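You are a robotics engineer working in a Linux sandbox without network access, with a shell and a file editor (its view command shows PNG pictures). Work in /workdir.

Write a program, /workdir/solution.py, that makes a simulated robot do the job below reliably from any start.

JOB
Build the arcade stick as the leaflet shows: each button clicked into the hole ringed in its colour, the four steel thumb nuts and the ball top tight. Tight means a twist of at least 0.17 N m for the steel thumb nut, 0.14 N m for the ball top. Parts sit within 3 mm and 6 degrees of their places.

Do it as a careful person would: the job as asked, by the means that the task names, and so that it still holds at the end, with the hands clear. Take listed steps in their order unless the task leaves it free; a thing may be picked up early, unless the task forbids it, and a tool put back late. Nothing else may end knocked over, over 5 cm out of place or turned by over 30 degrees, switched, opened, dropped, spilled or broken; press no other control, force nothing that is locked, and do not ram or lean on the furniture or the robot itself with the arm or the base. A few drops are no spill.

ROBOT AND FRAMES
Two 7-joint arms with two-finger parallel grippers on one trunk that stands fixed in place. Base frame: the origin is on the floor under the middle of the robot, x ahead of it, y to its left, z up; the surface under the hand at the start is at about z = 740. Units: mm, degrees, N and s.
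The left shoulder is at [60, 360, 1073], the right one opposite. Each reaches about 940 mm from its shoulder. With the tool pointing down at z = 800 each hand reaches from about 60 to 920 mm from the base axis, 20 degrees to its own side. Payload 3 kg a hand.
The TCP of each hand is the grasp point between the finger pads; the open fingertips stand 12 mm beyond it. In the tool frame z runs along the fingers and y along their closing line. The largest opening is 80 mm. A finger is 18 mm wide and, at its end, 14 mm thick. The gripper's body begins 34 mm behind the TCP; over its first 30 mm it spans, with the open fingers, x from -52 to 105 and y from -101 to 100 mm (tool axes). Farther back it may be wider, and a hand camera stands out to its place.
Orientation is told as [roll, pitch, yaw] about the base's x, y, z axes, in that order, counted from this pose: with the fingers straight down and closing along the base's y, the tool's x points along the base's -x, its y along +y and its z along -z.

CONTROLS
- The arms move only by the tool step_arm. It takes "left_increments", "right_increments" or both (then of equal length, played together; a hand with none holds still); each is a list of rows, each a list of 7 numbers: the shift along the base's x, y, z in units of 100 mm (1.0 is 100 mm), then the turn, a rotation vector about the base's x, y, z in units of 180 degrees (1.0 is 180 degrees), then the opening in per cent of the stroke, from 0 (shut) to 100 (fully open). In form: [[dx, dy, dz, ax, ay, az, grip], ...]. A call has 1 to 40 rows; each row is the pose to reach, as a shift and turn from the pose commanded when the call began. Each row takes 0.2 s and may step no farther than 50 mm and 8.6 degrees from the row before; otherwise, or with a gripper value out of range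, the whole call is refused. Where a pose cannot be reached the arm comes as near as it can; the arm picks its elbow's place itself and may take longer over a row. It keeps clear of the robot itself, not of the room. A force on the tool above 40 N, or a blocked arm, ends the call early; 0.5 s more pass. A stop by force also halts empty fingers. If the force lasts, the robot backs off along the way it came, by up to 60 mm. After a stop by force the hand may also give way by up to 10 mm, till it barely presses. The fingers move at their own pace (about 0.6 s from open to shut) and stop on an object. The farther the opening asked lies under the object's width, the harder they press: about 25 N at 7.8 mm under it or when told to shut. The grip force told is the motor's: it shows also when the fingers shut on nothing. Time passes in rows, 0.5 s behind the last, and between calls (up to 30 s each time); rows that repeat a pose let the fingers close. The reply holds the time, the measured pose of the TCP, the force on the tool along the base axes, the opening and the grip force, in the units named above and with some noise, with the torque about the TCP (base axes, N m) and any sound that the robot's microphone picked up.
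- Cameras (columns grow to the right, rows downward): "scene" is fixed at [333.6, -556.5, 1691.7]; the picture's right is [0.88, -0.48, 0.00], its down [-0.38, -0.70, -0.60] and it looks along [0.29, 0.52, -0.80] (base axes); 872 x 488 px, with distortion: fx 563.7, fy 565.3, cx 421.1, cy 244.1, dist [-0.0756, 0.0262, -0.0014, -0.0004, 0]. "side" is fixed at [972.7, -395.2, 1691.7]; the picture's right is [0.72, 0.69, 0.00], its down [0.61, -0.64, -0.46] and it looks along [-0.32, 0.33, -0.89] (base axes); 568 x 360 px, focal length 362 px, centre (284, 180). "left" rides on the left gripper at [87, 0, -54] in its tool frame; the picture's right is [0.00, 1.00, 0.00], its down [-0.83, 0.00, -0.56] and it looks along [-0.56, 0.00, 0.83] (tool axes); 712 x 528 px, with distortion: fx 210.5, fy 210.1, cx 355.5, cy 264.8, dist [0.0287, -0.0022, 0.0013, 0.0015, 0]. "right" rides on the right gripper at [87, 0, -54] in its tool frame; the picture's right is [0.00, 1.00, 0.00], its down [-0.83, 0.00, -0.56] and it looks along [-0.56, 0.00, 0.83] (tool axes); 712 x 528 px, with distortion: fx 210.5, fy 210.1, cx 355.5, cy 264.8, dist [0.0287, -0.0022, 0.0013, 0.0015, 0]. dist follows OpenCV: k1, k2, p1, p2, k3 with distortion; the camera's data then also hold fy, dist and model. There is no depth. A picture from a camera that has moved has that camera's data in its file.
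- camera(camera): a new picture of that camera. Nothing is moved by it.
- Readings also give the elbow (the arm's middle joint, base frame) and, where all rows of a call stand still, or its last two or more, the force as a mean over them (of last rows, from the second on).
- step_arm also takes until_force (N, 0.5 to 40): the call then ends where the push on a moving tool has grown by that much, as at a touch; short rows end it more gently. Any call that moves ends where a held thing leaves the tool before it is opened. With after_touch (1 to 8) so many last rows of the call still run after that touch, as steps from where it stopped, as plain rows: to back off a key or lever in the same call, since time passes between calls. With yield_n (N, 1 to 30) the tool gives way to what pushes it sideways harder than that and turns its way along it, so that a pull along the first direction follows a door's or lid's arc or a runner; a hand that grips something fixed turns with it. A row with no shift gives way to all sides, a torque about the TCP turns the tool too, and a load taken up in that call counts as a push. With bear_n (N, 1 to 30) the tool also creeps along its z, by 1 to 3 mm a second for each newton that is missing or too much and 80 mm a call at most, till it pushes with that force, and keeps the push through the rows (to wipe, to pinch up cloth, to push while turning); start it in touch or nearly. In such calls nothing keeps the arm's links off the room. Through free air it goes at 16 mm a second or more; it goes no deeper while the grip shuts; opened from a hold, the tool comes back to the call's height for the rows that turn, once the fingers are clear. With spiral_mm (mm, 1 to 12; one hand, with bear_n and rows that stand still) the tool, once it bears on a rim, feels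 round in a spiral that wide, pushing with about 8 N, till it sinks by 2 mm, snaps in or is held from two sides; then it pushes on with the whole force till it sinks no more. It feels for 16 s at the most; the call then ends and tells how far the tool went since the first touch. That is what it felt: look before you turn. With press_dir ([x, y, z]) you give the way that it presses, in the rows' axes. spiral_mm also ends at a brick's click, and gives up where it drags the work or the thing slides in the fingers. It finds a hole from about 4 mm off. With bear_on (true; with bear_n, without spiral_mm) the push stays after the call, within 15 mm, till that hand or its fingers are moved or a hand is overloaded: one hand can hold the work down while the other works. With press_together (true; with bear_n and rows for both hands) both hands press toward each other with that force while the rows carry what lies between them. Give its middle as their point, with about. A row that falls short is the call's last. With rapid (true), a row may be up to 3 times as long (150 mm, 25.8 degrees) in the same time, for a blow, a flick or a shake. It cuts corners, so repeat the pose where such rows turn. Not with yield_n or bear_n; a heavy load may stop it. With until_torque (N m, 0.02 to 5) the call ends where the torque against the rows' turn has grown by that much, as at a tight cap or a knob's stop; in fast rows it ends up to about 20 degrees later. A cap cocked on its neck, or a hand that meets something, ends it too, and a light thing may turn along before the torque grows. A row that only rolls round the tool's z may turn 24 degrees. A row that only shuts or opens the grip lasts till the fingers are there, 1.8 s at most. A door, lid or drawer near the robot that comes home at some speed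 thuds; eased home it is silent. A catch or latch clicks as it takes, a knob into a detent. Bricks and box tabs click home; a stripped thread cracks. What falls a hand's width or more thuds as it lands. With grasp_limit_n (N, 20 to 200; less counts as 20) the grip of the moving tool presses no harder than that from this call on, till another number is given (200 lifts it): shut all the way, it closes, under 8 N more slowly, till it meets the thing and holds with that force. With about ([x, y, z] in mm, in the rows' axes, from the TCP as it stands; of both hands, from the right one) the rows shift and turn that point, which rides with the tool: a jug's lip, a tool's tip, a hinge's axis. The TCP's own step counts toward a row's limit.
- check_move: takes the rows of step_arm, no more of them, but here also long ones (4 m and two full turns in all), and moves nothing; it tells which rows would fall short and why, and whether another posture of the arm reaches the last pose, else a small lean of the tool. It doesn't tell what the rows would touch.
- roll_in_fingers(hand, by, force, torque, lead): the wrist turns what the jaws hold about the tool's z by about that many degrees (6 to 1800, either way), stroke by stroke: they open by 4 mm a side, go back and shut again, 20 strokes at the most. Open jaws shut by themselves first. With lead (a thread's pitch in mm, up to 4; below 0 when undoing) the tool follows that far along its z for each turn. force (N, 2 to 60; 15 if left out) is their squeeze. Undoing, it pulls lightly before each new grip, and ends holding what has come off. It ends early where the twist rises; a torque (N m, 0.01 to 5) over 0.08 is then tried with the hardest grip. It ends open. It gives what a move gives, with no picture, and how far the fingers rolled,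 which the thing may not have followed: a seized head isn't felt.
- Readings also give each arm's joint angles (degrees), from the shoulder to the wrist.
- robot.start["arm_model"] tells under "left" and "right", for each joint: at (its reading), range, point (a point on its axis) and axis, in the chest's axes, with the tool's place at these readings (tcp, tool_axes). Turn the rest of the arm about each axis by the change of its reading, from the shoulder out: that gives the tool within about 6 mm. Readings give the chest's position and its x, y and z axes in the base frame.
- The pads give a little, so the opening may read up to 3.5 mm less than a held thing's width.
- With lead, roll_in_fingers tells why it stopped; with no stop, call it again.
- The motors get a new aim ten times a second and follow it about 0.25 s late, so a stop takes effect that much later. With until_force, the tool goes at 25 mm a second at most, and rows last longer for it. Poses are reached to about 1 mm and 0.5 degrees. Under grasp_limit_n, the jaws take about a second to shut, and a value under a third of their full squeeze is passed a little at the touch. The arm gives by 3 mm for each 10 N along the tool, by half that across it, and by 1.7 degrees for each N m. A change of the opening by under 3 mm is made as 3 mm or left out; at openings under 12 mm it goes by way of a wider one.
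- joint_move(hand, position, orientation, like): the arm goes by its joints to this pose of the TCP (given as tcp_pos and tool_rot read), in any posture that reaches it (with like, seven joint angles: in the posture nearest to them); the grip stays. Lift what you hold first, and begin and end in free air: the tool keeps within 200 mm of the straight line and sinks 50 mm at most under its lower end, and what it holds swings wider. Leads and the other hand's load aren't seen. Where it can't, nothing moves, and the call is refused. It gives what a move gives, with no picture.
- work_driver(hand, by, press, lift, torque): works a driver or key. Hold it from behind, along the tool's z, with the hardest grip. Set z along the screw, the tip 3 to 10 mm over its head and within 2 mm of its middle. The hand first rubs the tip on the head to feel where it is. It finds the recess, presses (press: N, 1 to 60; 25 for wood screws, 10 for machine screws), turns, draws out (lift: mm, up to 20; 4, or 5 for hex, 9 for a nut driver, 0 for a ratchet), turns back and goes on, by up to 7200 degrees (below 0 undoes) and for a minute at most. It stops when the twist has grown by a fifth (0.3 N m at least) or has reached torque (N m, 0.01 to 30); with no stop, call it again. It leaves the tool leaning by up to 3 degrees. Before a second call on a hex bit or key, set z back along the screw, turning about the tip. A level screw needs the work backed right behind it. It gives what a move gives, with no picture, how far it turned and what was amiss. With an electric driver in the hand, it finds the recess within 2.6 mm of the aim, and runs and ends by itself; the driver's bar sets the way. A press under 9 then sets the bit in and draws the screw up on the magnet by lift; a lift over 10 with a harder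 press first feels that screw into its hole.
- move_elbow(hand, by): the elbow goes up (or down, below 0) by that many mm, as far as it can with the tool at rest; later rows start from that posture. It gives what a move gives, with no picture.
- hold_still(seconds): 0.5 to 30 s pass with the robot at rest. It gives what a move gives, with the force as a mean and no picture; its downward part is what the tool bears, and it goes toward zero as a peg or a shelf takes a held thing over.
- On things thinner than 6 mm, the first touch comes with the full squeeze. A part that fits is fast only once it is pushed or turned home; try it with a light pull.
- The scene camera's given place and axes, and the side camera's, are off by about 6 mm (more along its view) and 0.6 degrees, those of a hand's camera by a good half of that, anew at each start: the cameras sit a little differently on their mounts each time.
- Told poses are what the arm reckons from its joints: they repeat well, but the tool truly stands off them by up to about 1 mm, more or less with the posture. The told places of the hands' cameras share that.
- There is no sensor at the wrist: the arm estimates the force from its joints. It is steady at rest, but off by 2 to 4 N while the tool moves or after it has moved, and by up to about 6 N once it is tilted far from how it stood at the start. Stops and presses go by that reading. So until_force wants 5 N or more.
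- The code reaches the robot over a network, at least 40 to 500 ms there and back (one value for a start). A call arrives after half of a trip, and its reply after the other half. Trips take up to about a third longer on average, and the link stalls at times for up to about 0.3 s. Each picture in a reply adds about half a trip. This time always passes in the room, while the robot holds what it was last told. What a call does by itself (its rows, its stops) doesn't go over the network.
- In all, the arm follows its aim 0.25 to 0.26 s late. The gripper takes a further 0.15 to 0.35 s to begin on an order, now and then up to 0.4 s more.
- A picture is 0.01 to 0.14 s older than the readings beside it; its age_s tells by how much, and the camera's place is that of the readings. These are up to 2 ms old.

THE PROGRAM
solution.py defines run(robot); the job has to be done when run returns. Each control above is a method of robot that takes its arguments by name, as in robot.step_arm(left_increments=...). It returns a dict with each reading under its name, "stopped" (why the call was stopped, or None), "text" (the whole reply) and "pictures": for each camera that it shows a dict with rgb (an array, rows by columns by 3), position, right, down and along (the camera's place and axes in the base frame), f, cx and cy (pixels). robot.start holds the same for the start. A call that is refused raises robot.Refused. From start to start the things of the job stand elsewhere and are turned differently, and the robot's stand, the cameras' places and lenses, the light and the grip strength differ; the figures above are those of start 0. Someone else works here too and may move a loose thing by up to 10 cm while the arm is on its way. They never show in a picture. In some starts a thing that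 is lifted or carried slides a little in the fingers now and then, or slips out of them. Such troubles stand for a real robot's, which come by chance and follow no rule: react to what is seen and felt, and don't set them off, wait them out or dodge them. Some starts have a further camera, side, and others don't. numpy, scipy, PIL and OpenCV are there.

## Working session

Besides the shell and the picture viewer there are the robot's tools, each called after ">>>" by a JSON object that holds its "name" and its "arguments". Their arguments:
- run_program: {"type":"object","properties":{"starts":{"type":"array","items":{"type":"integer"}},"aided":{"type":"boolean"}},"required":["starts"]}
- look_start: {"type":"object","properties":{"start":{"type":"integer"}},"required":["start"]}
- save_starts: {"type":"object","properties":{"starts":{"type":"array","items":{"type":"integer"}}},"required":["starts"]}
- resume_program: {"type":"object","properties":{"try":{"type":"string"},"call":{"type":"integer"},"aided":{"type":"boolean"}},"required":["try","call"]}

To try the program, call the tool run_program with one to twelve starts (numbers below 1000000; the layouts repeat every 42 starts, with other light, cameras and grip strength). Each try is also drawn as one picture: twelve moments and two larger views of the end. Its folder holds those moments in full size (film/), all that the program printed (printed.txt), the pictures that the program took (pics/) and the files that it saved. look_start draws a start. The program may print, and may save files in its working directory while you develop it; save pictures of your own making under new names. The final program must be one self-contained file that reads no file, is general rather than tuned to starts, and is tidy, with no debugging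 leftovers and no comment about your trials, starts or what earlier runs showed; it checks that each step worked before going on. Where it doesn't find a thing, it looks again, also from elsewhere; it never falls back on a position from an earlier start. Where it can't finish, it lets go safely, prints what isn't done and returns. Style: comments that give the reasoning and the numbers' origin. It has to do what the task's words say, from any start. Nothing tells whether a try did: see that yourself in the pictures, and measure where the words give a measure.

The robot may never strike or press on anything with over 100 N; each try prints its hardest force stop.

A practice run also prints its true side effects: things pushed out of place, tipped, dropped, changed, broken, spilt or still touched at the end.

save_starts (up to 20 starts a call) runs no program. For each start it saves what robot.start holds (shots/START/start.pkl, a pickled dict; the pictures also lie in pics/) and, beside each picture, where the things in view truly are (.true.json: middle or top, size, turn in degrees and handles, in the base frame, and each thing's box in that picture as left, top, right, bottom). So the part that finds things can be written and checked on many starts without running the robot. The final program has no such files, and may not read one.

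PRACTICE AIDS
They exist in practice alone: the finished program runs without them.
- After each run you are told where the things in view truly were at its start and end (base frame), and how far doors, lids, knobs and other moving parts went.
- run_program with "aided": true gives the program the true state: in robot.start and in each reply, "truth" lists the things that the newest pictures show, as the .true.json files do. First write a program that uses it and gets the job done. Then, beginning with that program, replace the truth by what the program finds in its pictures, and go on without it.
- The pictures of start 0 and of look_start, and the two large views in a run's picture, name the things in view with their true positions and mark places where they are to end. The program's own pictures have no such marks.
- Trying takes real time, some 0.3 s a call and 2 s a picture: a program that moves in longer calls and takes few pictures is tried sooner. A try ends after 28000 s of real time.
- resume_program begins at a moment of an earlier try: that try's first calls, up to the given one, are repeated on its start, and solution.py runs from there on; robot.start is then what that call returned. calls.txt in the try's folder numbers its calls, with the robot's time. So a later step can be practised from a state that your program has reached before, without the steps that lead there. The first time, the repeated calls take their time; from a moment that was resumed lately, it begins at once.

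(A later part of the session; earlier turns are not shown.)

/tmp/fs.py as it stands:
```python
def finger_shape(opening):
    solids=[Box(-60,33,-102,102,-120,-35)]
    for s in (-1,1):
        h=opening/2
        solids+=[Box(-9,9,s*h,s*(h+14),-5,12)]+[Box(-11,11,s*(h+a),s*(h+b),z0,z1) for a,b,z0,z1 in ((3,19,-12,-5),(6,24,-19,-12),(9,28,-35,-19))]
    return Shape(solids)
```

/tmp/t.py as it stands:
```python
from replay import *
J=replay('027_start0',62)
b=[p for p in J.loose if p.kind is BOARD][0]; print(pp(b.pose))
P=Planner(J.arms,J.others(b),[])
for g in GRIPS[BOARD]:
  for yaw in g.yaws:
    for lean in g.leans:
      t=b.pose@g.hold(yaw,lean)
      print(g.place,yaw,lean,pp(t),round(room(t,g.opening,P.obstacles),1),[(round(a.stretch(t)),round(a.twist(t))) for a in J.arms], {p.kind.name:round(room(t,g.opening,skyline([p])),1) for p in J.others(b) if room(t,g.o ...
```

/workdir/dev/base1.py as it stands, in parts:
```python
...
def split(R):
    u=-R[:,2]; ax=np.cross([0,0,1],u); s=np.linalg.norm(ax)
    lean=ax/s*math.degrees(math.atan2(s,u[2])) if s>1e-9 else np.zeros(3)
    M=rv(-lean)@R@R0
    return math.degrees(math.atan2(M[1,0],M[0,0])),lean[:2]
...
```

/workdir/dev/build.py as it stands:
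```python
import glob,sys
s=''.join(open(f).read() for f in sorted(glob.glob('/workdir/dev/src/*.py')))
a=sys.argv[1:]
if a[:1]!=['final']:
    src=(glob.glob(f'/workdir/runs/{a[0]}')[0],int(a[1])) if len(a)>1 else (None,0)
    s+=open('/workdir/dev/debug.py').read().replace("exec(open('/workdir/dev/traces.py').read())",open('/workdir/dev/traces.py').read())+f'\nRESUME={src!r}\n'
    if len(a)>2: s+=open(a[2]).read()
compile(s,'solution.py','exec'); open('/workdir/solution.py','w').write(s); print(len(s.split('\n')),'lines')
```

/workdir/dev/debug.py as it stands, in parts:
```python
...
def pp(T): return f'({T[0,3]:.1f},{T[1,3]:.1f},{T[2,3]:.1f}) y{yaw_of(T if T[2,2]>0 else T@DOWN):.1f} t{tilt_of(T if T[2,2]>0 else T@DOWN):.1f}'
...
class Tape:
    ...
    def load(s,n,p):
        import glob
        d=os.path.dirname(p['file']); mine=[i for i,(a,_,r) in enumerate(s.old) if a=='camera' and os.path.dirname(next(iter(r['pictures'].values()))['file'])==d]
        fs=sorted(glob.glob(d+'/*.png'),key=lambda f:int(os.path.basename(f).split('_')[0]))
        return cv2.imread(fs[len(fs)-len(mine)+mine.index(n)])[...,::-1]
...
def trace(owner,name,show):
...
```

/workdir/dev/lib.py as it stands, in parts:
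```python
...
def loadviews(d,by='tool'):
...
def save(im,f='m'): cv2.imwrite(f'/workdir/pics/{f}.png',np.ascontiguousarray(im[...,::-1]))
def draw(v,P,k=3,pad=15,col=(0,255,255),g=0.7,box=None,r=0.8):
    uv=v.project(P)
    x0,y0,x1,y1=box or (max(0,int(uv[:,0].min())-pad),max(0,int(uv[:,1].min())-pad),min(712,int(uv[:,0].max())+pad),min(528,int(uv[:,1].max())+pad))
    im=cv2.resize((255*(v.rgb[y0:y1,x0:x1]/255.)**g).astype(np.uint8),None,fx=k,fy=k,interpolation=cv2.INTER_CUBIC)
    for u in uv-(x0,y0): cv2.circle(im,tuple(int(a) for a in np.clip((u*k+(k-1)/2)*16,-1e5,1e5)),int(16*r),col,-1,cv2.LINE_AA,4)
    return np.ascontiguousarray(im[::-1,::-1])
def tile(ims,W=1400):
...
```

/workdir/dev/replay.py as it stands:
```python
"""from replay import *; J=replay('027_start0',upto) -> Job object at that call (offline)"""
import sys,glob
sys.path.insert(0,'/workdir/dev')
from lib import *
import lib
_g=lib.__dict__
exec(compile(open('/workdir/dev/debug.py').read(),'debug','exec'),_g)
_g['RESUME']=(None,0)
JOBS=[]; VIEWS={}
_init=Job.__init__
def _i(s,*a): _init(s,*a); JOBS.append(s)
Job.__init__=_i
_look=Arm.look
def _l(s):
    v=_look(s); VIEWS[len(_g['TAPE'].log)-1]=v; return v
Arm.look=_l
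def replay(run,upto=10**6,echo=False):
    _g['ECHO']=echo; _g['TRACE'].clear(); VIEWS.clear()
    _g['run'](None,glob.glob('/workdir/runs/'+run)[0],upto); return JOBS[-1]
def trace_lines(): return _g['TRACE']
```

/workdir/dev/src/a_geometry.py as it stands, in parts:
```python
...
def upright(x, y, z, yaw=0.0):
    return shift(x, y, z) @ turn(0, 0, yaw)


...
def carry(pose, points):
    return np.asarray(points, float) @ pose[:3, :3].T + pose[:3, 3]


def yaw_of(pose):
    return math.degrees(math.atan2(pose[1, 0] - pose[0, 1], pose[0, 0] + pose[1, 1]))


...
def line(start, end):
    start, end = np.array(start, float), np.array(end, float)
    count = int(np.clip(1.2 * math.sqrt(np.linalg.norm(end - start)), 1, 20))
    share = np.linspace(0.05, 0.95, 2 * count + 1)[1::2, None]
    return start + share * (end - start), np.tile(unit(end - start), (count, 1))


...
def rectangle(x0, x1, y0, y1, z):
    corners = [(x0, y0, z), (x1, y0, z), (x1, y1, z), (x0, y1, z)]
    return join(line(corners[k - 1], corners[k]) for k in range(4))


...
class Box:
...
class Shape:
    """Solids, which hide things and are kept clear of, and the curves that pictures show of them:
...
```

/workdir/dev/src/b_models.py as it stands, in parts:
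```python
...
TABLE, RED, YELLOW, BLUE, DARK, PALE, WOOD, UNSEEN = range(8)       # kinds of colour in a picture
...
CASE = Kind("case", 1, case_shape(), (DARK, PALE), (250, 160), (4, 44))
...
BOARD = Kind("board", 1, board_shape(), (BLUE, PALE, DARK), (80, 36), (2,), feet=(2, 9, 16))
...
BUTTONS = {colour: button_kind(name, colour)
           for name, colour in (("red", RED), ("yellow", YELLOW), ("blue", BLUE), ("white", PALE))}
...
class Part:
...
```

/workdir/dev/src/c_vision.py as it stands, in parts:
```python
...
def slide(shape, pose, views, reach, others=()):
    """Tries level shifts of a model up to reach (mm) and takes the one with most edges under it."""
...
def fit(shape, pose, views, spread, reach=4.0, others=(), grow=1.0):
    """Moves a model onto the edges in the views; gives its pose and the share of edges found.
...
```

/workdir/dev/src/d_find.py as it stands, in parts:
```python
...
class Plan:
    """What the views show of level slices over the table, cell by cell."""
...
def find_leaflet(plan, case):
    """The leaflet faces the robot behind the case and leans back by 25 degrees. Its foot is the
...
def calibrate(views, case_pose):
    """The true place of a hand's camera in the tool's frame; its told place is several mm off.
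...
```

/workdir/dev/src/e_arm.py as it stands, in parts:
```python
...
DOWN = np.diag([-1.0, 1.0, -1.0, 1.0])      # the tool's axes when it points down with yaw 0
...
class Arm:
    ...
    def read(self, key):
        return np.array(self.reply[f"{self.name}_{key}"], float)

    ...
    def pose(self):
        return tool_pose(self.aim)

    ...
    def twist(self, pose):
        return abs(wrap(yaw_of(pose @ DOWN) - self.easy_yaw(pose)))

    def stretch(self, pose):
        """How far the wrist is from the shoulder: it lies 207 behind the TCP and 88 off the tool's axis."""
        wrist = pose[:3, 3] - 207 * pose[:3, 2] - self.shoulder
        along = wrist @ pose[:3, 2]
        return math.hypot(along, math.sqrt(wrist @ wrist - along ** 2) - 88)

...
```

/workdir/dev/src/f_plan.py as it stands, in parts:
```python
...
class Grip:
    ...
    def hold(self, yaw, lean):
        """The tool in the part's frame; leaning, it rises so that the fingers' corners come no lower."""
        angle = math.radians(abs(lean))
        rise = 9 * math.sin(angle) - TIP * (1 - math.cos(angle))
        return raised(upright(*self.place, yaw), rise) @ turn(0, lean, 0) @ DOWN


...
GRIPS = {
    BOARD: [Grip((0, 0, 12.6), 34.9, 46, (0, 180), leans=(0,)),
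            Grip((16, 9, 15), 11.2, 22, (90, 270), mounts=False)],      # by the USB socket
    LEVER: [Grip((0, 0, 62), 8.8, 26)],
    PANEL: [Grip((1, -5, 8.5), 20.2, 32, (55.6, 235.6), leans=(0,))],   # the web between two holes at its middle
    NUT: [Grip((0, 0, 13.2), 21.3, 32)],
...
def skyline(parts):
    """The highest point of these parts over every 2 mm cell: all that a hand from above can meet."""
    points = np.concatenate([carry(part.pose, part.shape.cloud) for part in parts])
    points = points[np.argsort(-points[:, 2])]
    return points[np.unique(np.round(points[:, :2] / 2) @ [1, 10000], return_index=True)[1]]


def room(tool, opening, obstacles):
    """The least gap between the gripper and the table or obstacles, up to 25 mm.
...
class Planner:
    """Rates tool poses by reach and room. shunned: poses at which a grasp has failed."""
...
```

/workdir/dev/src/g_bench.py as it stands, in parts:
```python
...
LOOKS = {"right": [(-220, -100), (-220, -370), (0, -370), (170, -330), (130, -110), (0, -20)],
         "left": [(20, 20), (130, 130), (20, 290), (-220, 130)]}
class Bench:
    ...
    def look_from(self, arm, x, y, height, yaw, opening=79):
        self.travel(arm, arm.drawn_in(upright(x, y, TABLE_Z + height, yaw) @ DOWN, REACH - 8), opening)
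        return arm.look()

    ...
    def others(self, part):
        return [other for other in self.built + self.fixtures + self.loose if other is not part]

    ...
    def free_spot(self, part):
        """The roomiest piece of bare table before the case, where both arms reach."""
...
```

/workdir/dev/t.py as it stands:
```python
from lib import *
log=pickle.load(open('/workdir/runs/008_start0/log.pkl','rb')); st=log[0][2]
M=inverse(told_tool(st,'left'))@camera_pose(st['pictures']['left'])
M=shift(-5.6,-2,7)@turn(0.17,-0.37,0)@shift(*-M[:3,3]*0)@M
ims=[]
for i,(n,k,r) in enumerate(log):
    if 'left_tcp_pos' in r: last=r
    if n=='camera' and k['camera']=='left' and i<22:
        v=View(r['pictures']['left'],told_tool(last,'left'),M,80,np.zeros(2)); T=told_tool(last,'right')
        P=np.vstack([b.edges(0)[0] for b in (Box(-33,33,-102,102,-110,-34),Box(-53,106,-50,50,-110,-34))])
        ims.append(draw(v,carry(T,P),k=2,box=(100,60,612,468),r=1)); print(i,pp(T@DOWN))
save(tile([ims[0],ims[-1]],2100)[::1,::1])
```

View /workdir/pics/m.png

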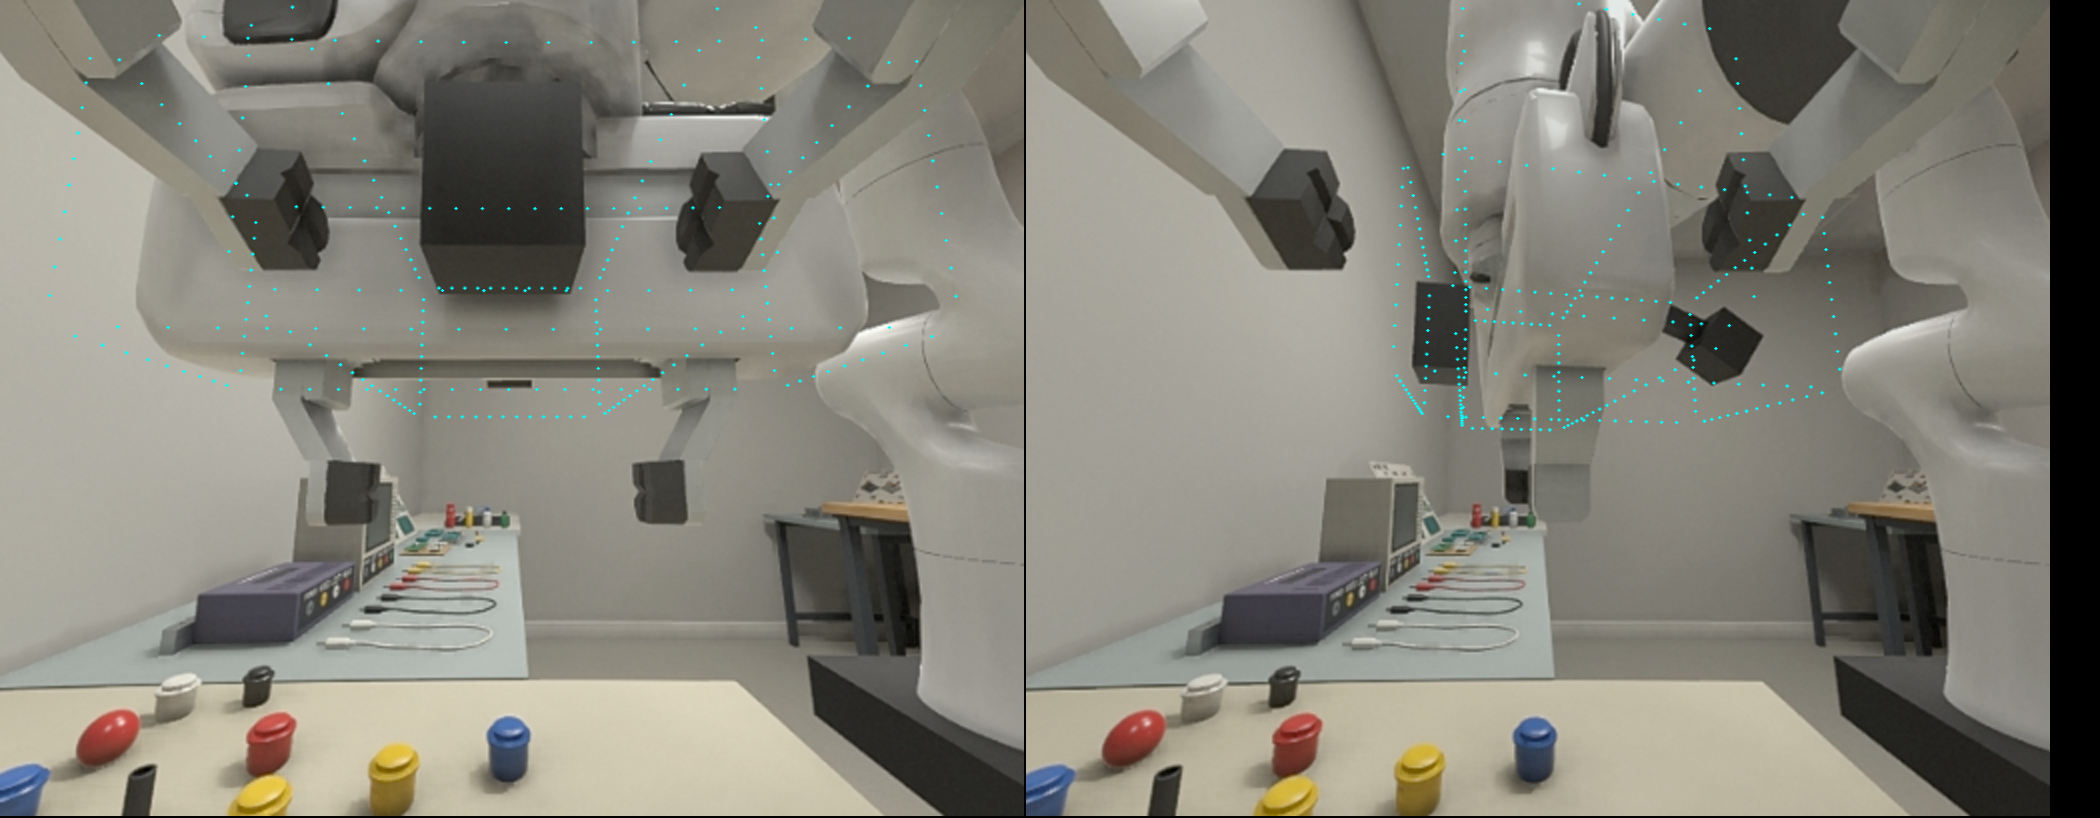

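```bash
cd /workdir/dev; cat > ed.py <<'E'
def ed(f,*pairs):
    import glob
    p=glob.glob(f'/workdir/dev/src/{f}*.py')[0] if '.' not in f else '/workdir/dev/'+f; s=open(p).read()
    for a,b in zip(pairs[::2],pairs[1::2]):
        assert s.count(a)==1,(s.count(a),a[:70]); s=s.replace(a,b)
    open(p,'w').write(s)
E
python3 - <<'E'
from ed import ed
ed('f',"leans: tuple = (0, -10, 10, -20, 20, -30, 30)       # about","leans: tuple = tuple(range(-35, 36, 5))     # about",
"46, (0, 180), leans=(0,)),","46, (0, 180)),",
"HAND = [Box(-33, 33, -102, 102, -300, -34), Box(-53, 106, -50, 50, -300, -34)]      # body; wrist and camera",
"# The gripper's body, the narrow block that carries the camera, and the wrist.\nHAND = [Box(-30, 30, -102, 102, -100, -35), Box(-53, 106, -25, 25, -100, -35), Box(-80, 80, -80, 80, -300, -100)]")
ed('g','"left": [(20, 20), (130, 130), (20, 290), (-220, 130)]}','"left": [(-220, 130), (20, 290), (130, 130), (20, 20)]}',
'''            turned = [self.look_from(arm, x - 30, y + 40 * arm.side, 140, yaw * arm.side, next(openings))
                      for yaw in (-160, -80, 50)]
            level = [self.look_from(arm, x + dx, y + dy, 180, 0, next(openings)) for dx, dy in LOOKS[arm.name]]
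''','''            level = [self.look_from(arm, x + dx, y + dy, 180, 0, next(openings)) for dx, dy in LOOKS[arm.name]]
            turned = [self.look_from(arm, x - 30, y + 40 * arm.side, 140, yaw * arm.side, next(openings))
                      for yaw in (50, -80, -160)]
''','# Where the hands look from, counted from the case: the small parts lie to its right.','# Where the hands look from, counted from the case: the small parts lie to its right. Each begins\n# over bare table, which gives its camera the tint that all colours are judged against.')
E
python3 t.py >/dev/null; python3 build.py
```

```text
1455 lines
```

>>> {"name": "run_program", "arguments": {"starts": [0,5]}}

```text
start 0: the program ran to its end; ended at 379 s after 201 calls; force stops 0; side effects: none; picture: runs/028_start0/film.png
truly, at the start (base frame, mm): lever unit middle [780.0, 168.0, 780.0], turned -93.0 degrees; encoder board middle [819.0, 66.0, 759.0], turned 74.0 degrees; shaft sleeve middle [745.0, -236.0, 757.0], turned 2.0 degrees; dust washer middle [798.0, -54.0, 757.0], turned -91.0 degrees; control panel middle [640.0, 321.0, 768.0], turned -5.0 degrees; steel thumb nut middle [597.0, -183.0, 746.0], turned 176.0 degrees; steel thumb nut middle [502.0, -60.0, 746.0], turned 147.0 degrees; steel thumb nut middle [431.0, -184.0, 746.0], turned 165.0 degrees; steel thumb nut middle [450.0, -83.0, 746.0], turned -133.0 degrees; red arcade button middle [701.0, -300.0, 755.0], turned 42.0 degrees; yellow arcade button middle [667.0, -227.0, 755.0], turned -96.0 degrees; blue arcade button middle [831.0, -246.0, 755.0], turned 111.0 degrees; white arcade button middle [825.0, -371.0, 755.0], turned 86.0 degrees; blue arcade button middle [521.0, -289.0, 755.0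], turned 172.0 degrees; white arcade button middle [731.0, -187.0, 755.0], turned 168.0 degrees; red arcade button middle [657.0, -134.0, 755.0], turned -95.0 degrees
truly, at the end (base frame, mm): lever unit middle [780.0, 168.0, 780.0], turned -93.0 degrees; encoder board middle [819.0, 66.0, 759.0], turned 74.0 degrees; shaft sleeve middle [745.0, -236.0, 757.0], turned 2.0 degrees; dust washer middle [798.0, -54.0, 757.0], turned -91.0 degrees; control panel middle [640.0, 321.0, 768.0], turned -5.0 degrees; steel thumb nut middle [597.0, -183.0, 746.0], turned 176.0 degrees; steel thumb nut middle [502.0, -60.0, 746.0], turned 147.0 degrees; steel thumb nut middle [431.0, -184.0, 746.0], turned 165.0 degrees; steel thumb nut middle [450.0, -83.0, 746.0], turned -133.0 degrees; red arcade button middle [701.0, -300.0, 755.0], turned 42.0 degrees; yellow arcade button middle [667.0, -227.0, 755.0], turned -96.0 degrees; blue arcade button middle [831.0, -246.0, 755.0], turned 111.0 degrees; white arcade button middle [825.0, -371.0, 755.0], turned 86.0 degrees; blue arcade button middle [521.0, -289.0, 755.0], turned 172.0 degrees; white arcade button middle [731.0, -187.0, 755.0], turned 168.0 degrees; red arcade button middle [657.0, -134.0, 755.0], turned -95.0 degrees
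board: there is no way to grasp the board; trying again
board: there is no way to grasp the board; trying again
board: there is no way to grasp the board; trying again
Not done: the board could not be set in
calls 202 real 188 cpu 67

start 5: the program ran to its end; ended at 1248 s after 606 calls; force stops 0; side effects: none; picture: runs/028_start5/film.png
truly, at the start (base frame, mm): lever unit middle [748.0, 185.0, 780.0], turned -96.0 degrees; encoder board middle [796.0, 19.0, 761.0], turned -92.0 degrees; shaft sleeve middle [828.0, -156.0, 757.0], turned 8.0 degrees; dust washer middle [793.0, -92.0, 757.0], turned -92.0 degrees; control panel middle [683.0, 315.0, 768.0], turned 1.0 degrees; steel thumb nut middle [633.0, -365.0, 746.0], turned -121.0 degrees; steel thumb nut middle [438.0, -285.0, 746.0], turned -48.0 degrees; steel thumb nut middle [632.0, -190.0, 746.0], turned 92.0 degrees; steel thumb nut middle [632.0, -300.0, 746.0], turned -158.0 degrees; red arcade button middle [819.0, -434.0, 755.0], turned -109.0 degrees; yellow arcade button middle [422.0, -116.0, 755.0], turned -108.0 degrees; blue arcade button middle [608.0, -251.0, 755.0], turned 87.0 degrees; white arcade button middle [719.0, -293.0, 755.0], turned -152.0 degrees; blue arcade button middle [730.0, -206.0, 755.0], turned 61.0 degrees; white arcade button middle [506.0, -47.0, 755.0], turned -39.0 degrees; red arcade button middle [936.0, -346.0, 755.0], turned -20.0 degrees
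truly, at the end (base frame, mm): lever unit middle [641.0, 76.0, 786.0], turned -91.0 degrees; encoder board middle [638.0, -45.0, 760.0], turned -91.0 degrees; shaft sleeve middle [828.0, -156.0, 757.0], turned 8.0 degrees; dust washer middle [793.0, -92.0, 757.0], turned -92.0 degrees; control panel middle [644.0, 0.0, 788.0], turned -91.0 degrees; steel thumb nut middle [713.0, 111.0, 796.0], turned 40.0 degrees; steel thumb nut middle [579.0, 113.0, 796.0], turned 102.0 degrees; steel thumb nut middle [708.0, -113.0, 796.0], turned 177.0 degrees; steel thumb nut middle [574.0, -111.0, 796.0], turned -56.0 degrees; red arcade button middle [652.0, 17.0, 784.0], turned -95.0 degrees; yellow arcade button middle [663.0, -21.0, 784.0], turned -79.0 degrees; blue arcade button middle [614.0, 18.0, 784.0], turned 56.0 degrees; white arcade button middle [625.0, -20.0, 784.0], turned -47.0 degrees; blue arcade button middle [663.0, -59.0, 784.0], turned 46.0 degrees; white arcade button middle [506.0, -47.0, 755.0], turned -39.0 degrees; red arcade button middle [936.0, -346.0, 755.0], turned -20.0 degrees
red button: there is no way to grasp the red button; trying again
red button: there is no way to grasp the red button; trying again
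red button: there is no way to grasp the red button; trying again
Not done: the red button could not be set in
calls 607 real 716 cpu 47
```

```bash
cd /workdir/dev; cut -c1-150 ../runs/028_start5/trace.txt | sed -n '2,100p'; grep -c . ../runs/028_start5/trace.txt
```

```text
60 91s survey case (644.4,0.4,739.5) y-89.9 t0.1 mounts [ 87.37   0.45 -55.79][ 0.15  0.05 -0.35] [ 80.46  -0.25 -49.29][ 0.09 -0.14 -0.23]
60 91s best_grasp board mounting=True none
60 91s best_grasp board mounting=False left cost 4.8 at (805.9,2.9,771.8) y178.8 t17.7 to (430.4,69.0,757.4) y-90.0 t20.0
63 110s follow (795.5,18.5,754.7) y-91.8 t2.2 1.00
65 114s follow (795.6,18.6,754.1) y-91.7 t0.9 0.87
68 119s touch left 0.3 (804.2,3.3,772.1) y178.5 t20.6 F[ 0.4 -1.1  0.8]  
70 121s fit_held [-14.47 -16.05  13.19] [ 15.51 -15.73 -89.05] 0.93 w11.3 f24.5
70 121s pick ok
74 135s touch left 3.3 (430.3,69.8,757.1) y-90.2 t19.9 F[-0.1 -2.6  0.8] stop 
75 137s put_down ok
75 137s best_grasp board mounting=True left cost 1.2 at (414.2,60.8,752.6) y0.0 t0.0 to (639.5,-44.6,766.1) y-89.9 t0.1
78 143s follow (415.1,61.6,739.7) y-0.1 t0.0 0.98
80 146s follow (415.1,61.6,739.0) y-0.0 t1.1 0.89
83 152s touch left 1.1 (414.6,61.5,752.7) y-0.1 t1.0 F[-0.4 -1.4  3.8]  
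85 154s fit_held [-0.27  0.1  13.25] [-0.22 -0.28 -0.03] 0.68 w35.1 f23.9
85 154s pick ok
88 160s fit_held [-0.28  0.06 13.2 ] [-0.24 -0.15  0.06] 0.78 w35.1 f24.2
88 160s locate (644.4,-0.1,739.5) y-89.9 t0.0
90 164s fit_held [-0.21  0.05 13.17] [-0.26 -0.16 -0.26] 0.73 w35.1 f24.2
90 164s locate (644.5,-0.1,739.6) y-89.9 t0.0
93 170s touch left 2.1 (639.8,-45.0,765.9) y-90.0 t0.1 F[-0.5  0.3  4.6]  
93 170s lower ok
97 176s locate (644.6,-0.2,739.6) y-90.0 t0.0
97 176s mount ok
97 176s best_grasp lever mounting=True left cost 0.8 at (748.6,184.8,800.8) y-66.0 t0.0 to (640.6,75.8,807.6) y-60.0 t0.0
100 181s follow (746.9,184.1,738.8) y83.5 t0.1 0.71
102 184s follow (747.8,184.0,738.6) y83.9 t0.1 0.75
105 192s touch left 0.3 (748.0,184.1,800.9) y-65.8 t0.2 F[ 0.  -2.3  1.1]  
107 194s fit_held [-0.72  0.07 62.2 ] [   0.09    0.06 -150.44] 0.54 w8.8 f24.2
107 194s pick ok
110 199s fit_held [-0.77  0.18 62.13] [   0.1     0.06 -150.21] 0.52 w8.8 f24.2
110 199s locate (644.7,0.0,739.4) y-90.0 t0.0
112 203s fit_held [-1.13  0.03 62.02] [   0.1     0.05 -150.16] 0.53 w8.8 f23.8
112 203s locate (644.7,0.1,738.9) y-89.9 t0.0
115 210s touch left 3.3 (640.1,76.8,807.2) y-59.9 t0.2 F[-0.3 -4.   3.8]  
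115 210s lower ok
119 216s locate (644.9,0.0,739.2) y-89.9 t0.0
119 216s mount ok
119 216s best_grasp panel mounting=True left cost 1.9 at (683.5,310.3,774.1) y56.3 t0.1 to (639.9,-1.0,793.7) y-34.3 t0.0
122 222s follow (682.7,315.4,765.6) y0.7 t0.1 0.85
124 226s follow (682.6,315.5,765.7) y0.6 t0.1 0.83
127 231s touch left 0.3 (683.5,310.2,774.5) y56.6 t0.1 F[ 0.5 -0.8  2.7]  
129 233s fit_held [-4.21  3.53  8.5 ] [ 0.04  0.17 57.72] 1.00 w20.4 f24.0
129 233s pick ok
132 240s fit_held [-4.16  3.48  8.52] [ 0.03  0.16 57.74] 0.98 w20.4 f24.2
132 240s locate (644.8,0.1,739.3) y-89.8 t0.0
134 243s fit_held [-4.22  3.5   8.54] [ 0.01  0.14 57.75] 0.97 w20.4 f24.0
137 251s touch left 3.5 (639.7,-1.3,794.3) y-32.1 t0.3 F[ 0.7 -2.3  1.1] stop 
137 251s lower ok
141 257s locate (645.1,-0.7,739.8) y-89.8 t0.0
141 257s mount ok
144 261s locate (645.3,-0.5,739.5) y-89.9 t0.0
144 261s read_rings ['red', 'blu', 'yel', 'whi', 'blu', 'red', 'whi', 'yel']
144 261s best_grasp thumb nut mounting=True right cost 1.2 at (438.6,-284.8,753.8) y60.0 t0.0 to (578.1,111.4,802.7) y105.1 t0.0
149 272s follow (438.6,-283.3,740.4) y0.0 t0.0 0.85
151 276s follow (438.6,-283.3,740.2) y0.0 t0.0 0.74
153 280s touch left 0.7 (438.8,-283.8,754.1) y59.9 t0.2 F[-0.5 -1.8 -0.6]  
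155 282s fit_held [-0.76  0.08 13.95] [ 0.09  0.27 59.93] 0.71 w21.2 f23.6
155 282s pick ok
158 291s fit_held [-0.77  0.06 13.98] [ 0.09  0.27 59.93] 0.81 w21.2 f24.4
158 291s locate (644.5,-0.2,740.0) y-89.9 t0.0
160 295s fit_held [-0.79  0.05 14.01] [ 0.09  0.27 59.93] 0.71 w21.2 f23.6
160 295s locate (644.6,-0.5,739.8) y-89.9 t0.0
163 300s touch left 2.8 (577.5,111.5,809.7) y-122.7 t0.5 F[ 0.8 -1.5  0.4] stop 
163 300s lower ok
191 391s screw ok
195 396s locate (644.5,-1.1,740.3) y-89.8 t0.0
195 396s mount ok
195 396s best_grasp thumb nut mounting=True none
195 396s best_grasp thumb nut mounting=False right cost 0.8 at (634.4,-364.7,753.2) y75.0 t0.0 to (414.5,60.0,753.2) y90.0 t0.0
198 406s follow (633.7,-363.1,739.8) y0.0 t0.0 0.90
200 410s follow (633.6,-363.0,740.3) y-0.0 t0.0 0.74
203 415s touch left 1.0 (633.8,-362.7,754.5) y74.7 t0.0 F[-0.2  0.   1.9]  
205 417s fit_held [ 0.17 -0.13 13.27] [-0.12  0.15 74.72] 0.72 w21.2 f23.8
205 417s pick ok
209 431s touch left 6.1 (414.6,60.1,755.4) y89.6 t0.2 F[-0.5 -1.  -0.3] stop 
210 433s put_down ok
210 433s best_grasp thumb nut mounting=True left cost 1.2 at (414.8,59.8,753.2) y-90.0 t0.0 to (711.0,111.2,803.5) y-104.8 t0.0
215 445s follow (414.0,59.0,739.8) y15.0 t0.0 0.79
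217 448s follow (414.1,58.9,740.0) y15.0 t0.0 0.68
220 454s touch left -0.7 (414.0,58.4,752.5) y-90.0 t0.1 F[ 0.2 -3.3  1.4]  
222 456s fit_held [-0.21  0.02 12.25] [  -0.     -0.03 -104.99] 0.54 w21.2 f23.8
222 456s pick ok
225 464s fit_held [-0.28  0.02 12.25] [  -0.     -0.03 -104.99] 0.61 w21.2 f24.5
225 464s locate (645.0,0.2,739.5) y-89.8 t0.0
227 468s fit_held [-0.3  -0.   12.28] [  -0.01   -0.03 -104.99] 0.54 w21.2 f24.6
227 468s locate (644.8,0.3,739.6) y-89.8 t0.0
230 473s touch left 3.3 (711.1,112.3,808.2) y83.9 t0.2 F[ 0.6 -1.3  1.7] stop 
230 473s lower ok
258 564s screw ok
262 569s locate (644.6,1.0,739.9) y-90.0 t0.0
262 569s mount ok
262 569s best_grasp thumb nut mounting=True right cost 1.4 at (633.0,-300.2,753.7) y90.0 t0.0 to (577.5,-111.0,803.1) y75.0 t0.0
267 582s follow (632.4,-298.5,740.3) y-0.0 t0.0 0.88
269 586s follow (632.0,-298.3,740.4) y0.0 t0.0 0.54
272 592s touch left 0.2 (632.3,-298.1,753.8) y90.3 t0.3 F[ 0.6  0.  -0.2]  
274 594s fit_held [ 0.36 -0.04 13.79] [ 0.21  0.11 90.33] 0.78 w21.4 f23.5
274 594s pick ok
277 601s fit_held [ 0.43 -0.02 13.83] [ 0.21  0.11 90.33] 0.65 w21.2 f23.7
226
```

```bash
cd /workdir/dev; cat > t.py <<'E'
from replay import *
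J=replay('028_start0',61)
print(trace_lines()[0][-60:])
b=[p for p in J.loose if p.kind is BOARD][0]; print(pp(b.pose),b.pose[:3,:3])
P=Planner(J.arms,J.others(b),[])
for g in GRIPS[BOARD]:
  for yaw in g.yaws:
    for lean in g.leans:
      t=b.pose@g.hold(yaw,lean)
      if room(t,g.opening,P.obstacles)>-4: print(g.place,yaw,lean,pp(t@DOWN),round(room(t,g.opening,P.obstacles),1),[(round(a.stretch(t)),round(a.twist(t))) for a in J.arms], {p.kind.name:round(float(room(t,g.opening,skyline([p]))),1) for p in J.others(b) if room(t,g.opening,skyline([p]))<3})
print(J.free_spot(b))
E
python3 t.py
```

```text
 washer 798,-54 0.52; black  763,-388 0.48 MISSING ['board']Traceback (most recent call last):
  File "/workdir/dev/t.py", line 4, in <module>
    b=[p for p in J.loose if p.kind is BOARD][0]; print(pp(b.pose),b.pose[:3,:3])
      ~~~~~~~~~~~~~~~~~~~~~~~~~~~~~~~~~~~~~~~^^^
IndexError: list index out of range
```

```bash
cd /workdir/dev; cut -c1-140 ../runs/028_start5/trace.txt | sed -n '135,160p;205,213p'; cat > t.py <<'E'
from replay import *
n=int([l for l in open('/workdir/runs/028_start5/trace.txt') if 'TROUBLE' in l][0].split()[0])
J=replay('028_start5',n)
b=[p for p in J.loose if p.kind is BUTTONS[RED]][0]; print(pp(b.pose))
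P=Planner(J.arms,J.others(b),[])
g=GRIPS[b.kind][1]
for yaw in (165,180,195):
    for lean in (-35,-30,30,35,40):
      t=b.pose@g.hold(yaw,lean)
      print(g.place,yaw,lean,pp(t@DOWN),round(room(t,g.opening,P.obstacles),1),[(round(a.stretch(t)),round(a.twist(t))) for a in J.arms])
E
python3 t.py
```

```text
384 879s follow (819.1,-432.9,739.6) y-0.0 t0.0 0.75
387 884s touch left 0.6 (819.1,-432.1,777.2) y45.2 t0.2 F[-0.1 -0.5  0.7]  
389 886s fit_held [ 0.71 -0.   37.68] [-0.15 -0.11 45.2 ] 0.69 w23.3 f23.9
389 886s pick ok
392 894s fit_held [ 0.85  0.02 37.66] [-0.15 -0.11 45.2 ] 0.53 w23.3 f24.3
392 894s locate (644.1,0.5,740.1) y-91.0 t0.0
394 898s fit_held [ 1.02 -0.04 37.6 ] [-0.16 -0.12 45.2 ] 0.60 w23.1 f24.4
394 898s locate (643.9,0.5,740.7) y-91.0 t0.0
397 904s touch left 2.6 (652.5,19.2,807.3) y59.3 t0.3 F[ 0.5 -0.9  1.1] stop 
397 904s lower ok
398 906s touch left 10.3 (652.6,18.6,806.0) y59.2 t0.3 F[ 1.2 -0.5  0.1] stop heard: snap
398 906s click ok
402 912s locate (643.9,0.4,740.3) y-91.0 t0.0
402 912s mount ok
402 912s best_grasp blue button mounting=True right cost 1.3 at (608.9,-250.6,776.7) y60.0 t0.0 to (614.3,18.9,804.7) y29.0 t0.0
405 917s follow (608.5,-249.8,740.0) y0.0 t0.0 0.93
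407 920s follow (608.3,-249.8,739.8) y0.0 t0.0 0.80
410 925s touch left 0.2 (608.1,-249.5,777.0) y60.0 t0.1 F[ 0.1 -0.3  1.6]  
412 927s fit_held [ 0.56 -0.11 37.63] [-0.04 -0.09 60.02] 0.59 w23.3 f24.0
412 927s pick ok
415 933s fit_held [ 0.61 -0.14 37.63] [-0.04 -0.1  60.02] 0.47 w23.3 f23.8
415 933s locate (644.3,0.3,740.3) y-91.0 t0.0
417 937s fit_held [ 0.91 -0.18 37.58] [-0.05 -0.11 60.02] 0.58 w23.1 f24.5
417 937s locate (644.1,0.0,740.5) y-91.0 t0.0
420 941s touch left 19.5 (615.6,19.0,824.0) y29.4 t0.3 F[ 0.2 -0.3 -1.4] stop 
424 948s touch left 3.0 (614.9,18.6,807.5) y28.9 t0.2 F[ 0.2  0.5 -0.2] stop 
491 1061s fit_held [ 0.03  0.26 38.05] [ -0.42   0.24 105.08] 0.58 w23.5 f23.9
491 1061s locate (643.7,0.9,740.0) y-91.0 t0.0
493 1064s fit_held [ 0.21  0.19 38.  ] [ -0.42   0.24 105.08] 0.58 w23.5 f23.9
493 1064s locate (643.4,0.7,740.5) y-91.0 t0.0
496 1071s touch left 2.6 (662.3,-57.4,807.5) y89.3 t0.4 F[ 0.4 -0.2  0.3] stop 
496 1071s lower ok
497 1073s touch left 10.0 (662.6,-57.8,805.9) y89.2 t0.4 F[ 0.9  0.2 -0.3] stop heard: snap
497 1073s click ok
501 1079s locate (643.6,0.7,740.3) y-90.9 t0.0
red button: there is no way to grasp the red button; trying again
(936.9,-345.3,740.1) yaw 0.0 tilt 0.0
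(0, 0, 26) 165 -35 (936.9,-345.3,769.1) yaw 165.0 tilt 35.0 -6.0 [(923, 119), (1164, 111)]
(0, 0, 26) 165 -30 (936.9,-345.3,769.0) yaw 165.0 tilt 30.0 -7.8 [(904, 119), (1146, 111)]
(0, 0, 26) 165 30 (936.9,-345.3,769.0) yaw 165.0 tilt 30.0 -28.0 [(720, 119), (967, 111)]
(0, 0, 26) 165 35 (936.9,-345.3,769.1) yaw 165.0 tilt 35.0 -30.9 [(713, 119), (959, 111)]
(0, 0, 26) 165 40 (936.9,-345.3,769.1) yaw 165.0 tilt 40.0 -32.3 [(708, 119), (953, 111)]
(0, 0, 26) 180 -35 (936.9,-345.3,769.1) yaw 180.0 tilt 35.0 -7.7 [(927, 134), (1146, 96)]
(0, 0, 26) 180 -30 (936.9,-345.3,769.0) yaw 180.0 tilt 30.0 -7.7 [(908, 134), (1131, 96)]
(0, 0, 26) 180 30 (936.9,-345.3,769.0) yaw -180.0 tilt 30.0 -28.1 [(717, 134), (977, 96)]
(0, 0, 26) 180 35 (936.9,-345.3,769.1) yaw -180.0 tilt 35.0 -23.4 [(711, 134), (970, 96)]
(0, 0, 26) 180 40 (936.9,-345.3,769.1) yaw -180.0 tilt 40.0 -22.9 [(706, 134), (964, 96)]
(0, 0, 26) 195 -35 (936.9,-345.3,769.1) yaw -165.0 tilt 35.0 -19.7 [(924, 149), (1123, 81)]
(0, 0, 26) 195 -30 (936.9,-345.3,769.0) yaw -165.0 tilt 30.0 -28.9 [(905, 149), (1110, 81)]
(0, 0, 26) 195 30 (936.9,-345.3,769.0) yaw -165.0 tilt 30.0 -13.3 [(719, 149), (993, 81)]
(0, 0, 26) 195 35 (936.9,-345.3,769.1) yaw -165.0 tilt 35.0 -11.6 [(713, 149), (988, 81)]
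(0, 0, 26) 195 40 (936.9,-345.3,769.1) yaw -165.0 tilt 40.0 -9.6 [(708, 149), (983, 81)]
```

```bash
cd /workdir/dev; cat > t.py <<'E'
from lib import *
C=pickle.load(open('/tmp/case.pkl','rb')); ims=[]
for s in (4,5,7,9,12):
    V,M=loadviews(f'/workdir/runs/025_start{s}','cam')
    for h in ('right','left'): calibrate([v for v in V if v.hand==h],upright(*C[s][:2,3],740,yaw_of(C[s])))
    V=V[:6]+V[7:8]+V[10:14]
    l=find_leaflet(Plan(V),Part(CASE,C[s])); W=[V[4],V[5],V[3],V[9]]
    out=[]
    for side in (-1,1):
        sh=Shape([],[line((-155,side*210,0),(-60,side*210,0)),line((-60,side*210,0),(100,side*210,0))])
        p=slide(sh,l.pose,[V[4],V[5]] if side<0 else [V[9],V[10]],12)
        p,f=fit(sh,p,[V[4],V[5],V[3]] if side<0 else [V[9],V[10],V[8]],(6,10,0,1,3,0),5); out.append((carry(p,[[-160,side*210,0],[40,side*210,0]]),f))
    print(s,carry(l.pose,[-160,0,0]),*[f'{o[0][0]} {o[0][1]} {o[1]:.2f}' for o in out])
    if s in (5,9):
        P=carry(l.pose,rectangle(-160,160,-210,210,0)[0])
        ims+= [draw(V[4],P,k=2,box=(356,200,712,420),r=1.2),draw(V[10],P,k=2,box=(0,200,356,420),r=1.2)]
save(tile(ims,1430))
E
python3 t.py
```

```text
4 [826.  72. 740.] [ 820.32 -134.58  741.1 ] [ 908.22 -134.74  920.75] 0.71 [833.09 283.28 739.51] [922.11 285.2  918.59] 1.00
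5 [872. -54. 740.] [ 859.8  -253.83  742.52] [ 951.34 -254.03  920.33] 0.88 [881.76 166.44 744.94] [970.28 163.53 924.26] 0.71
7 [ 820. -106.  740.] [ 821.28 -308.47  740.77] [ 909.75 -309.11  920.14] 0.95 [818.44 101.96 739.81] [908.64 104.02 918.3 ] 0.90
9 [824.  60. 740.] [ 818.25 -139.55  739.24] [ 903.65 -140.5   920.08] 0.72 [832.86 281.2  739.09] [919.49 282.67 919.35] 0.89
12 [824.  68. 740.] [ 817.11 -139.45  742.03] [ 904.76 -138.73  921.79] 0.74 [829.27 277.51 738.99] [918.94 280.11 917.74] 0.95
```

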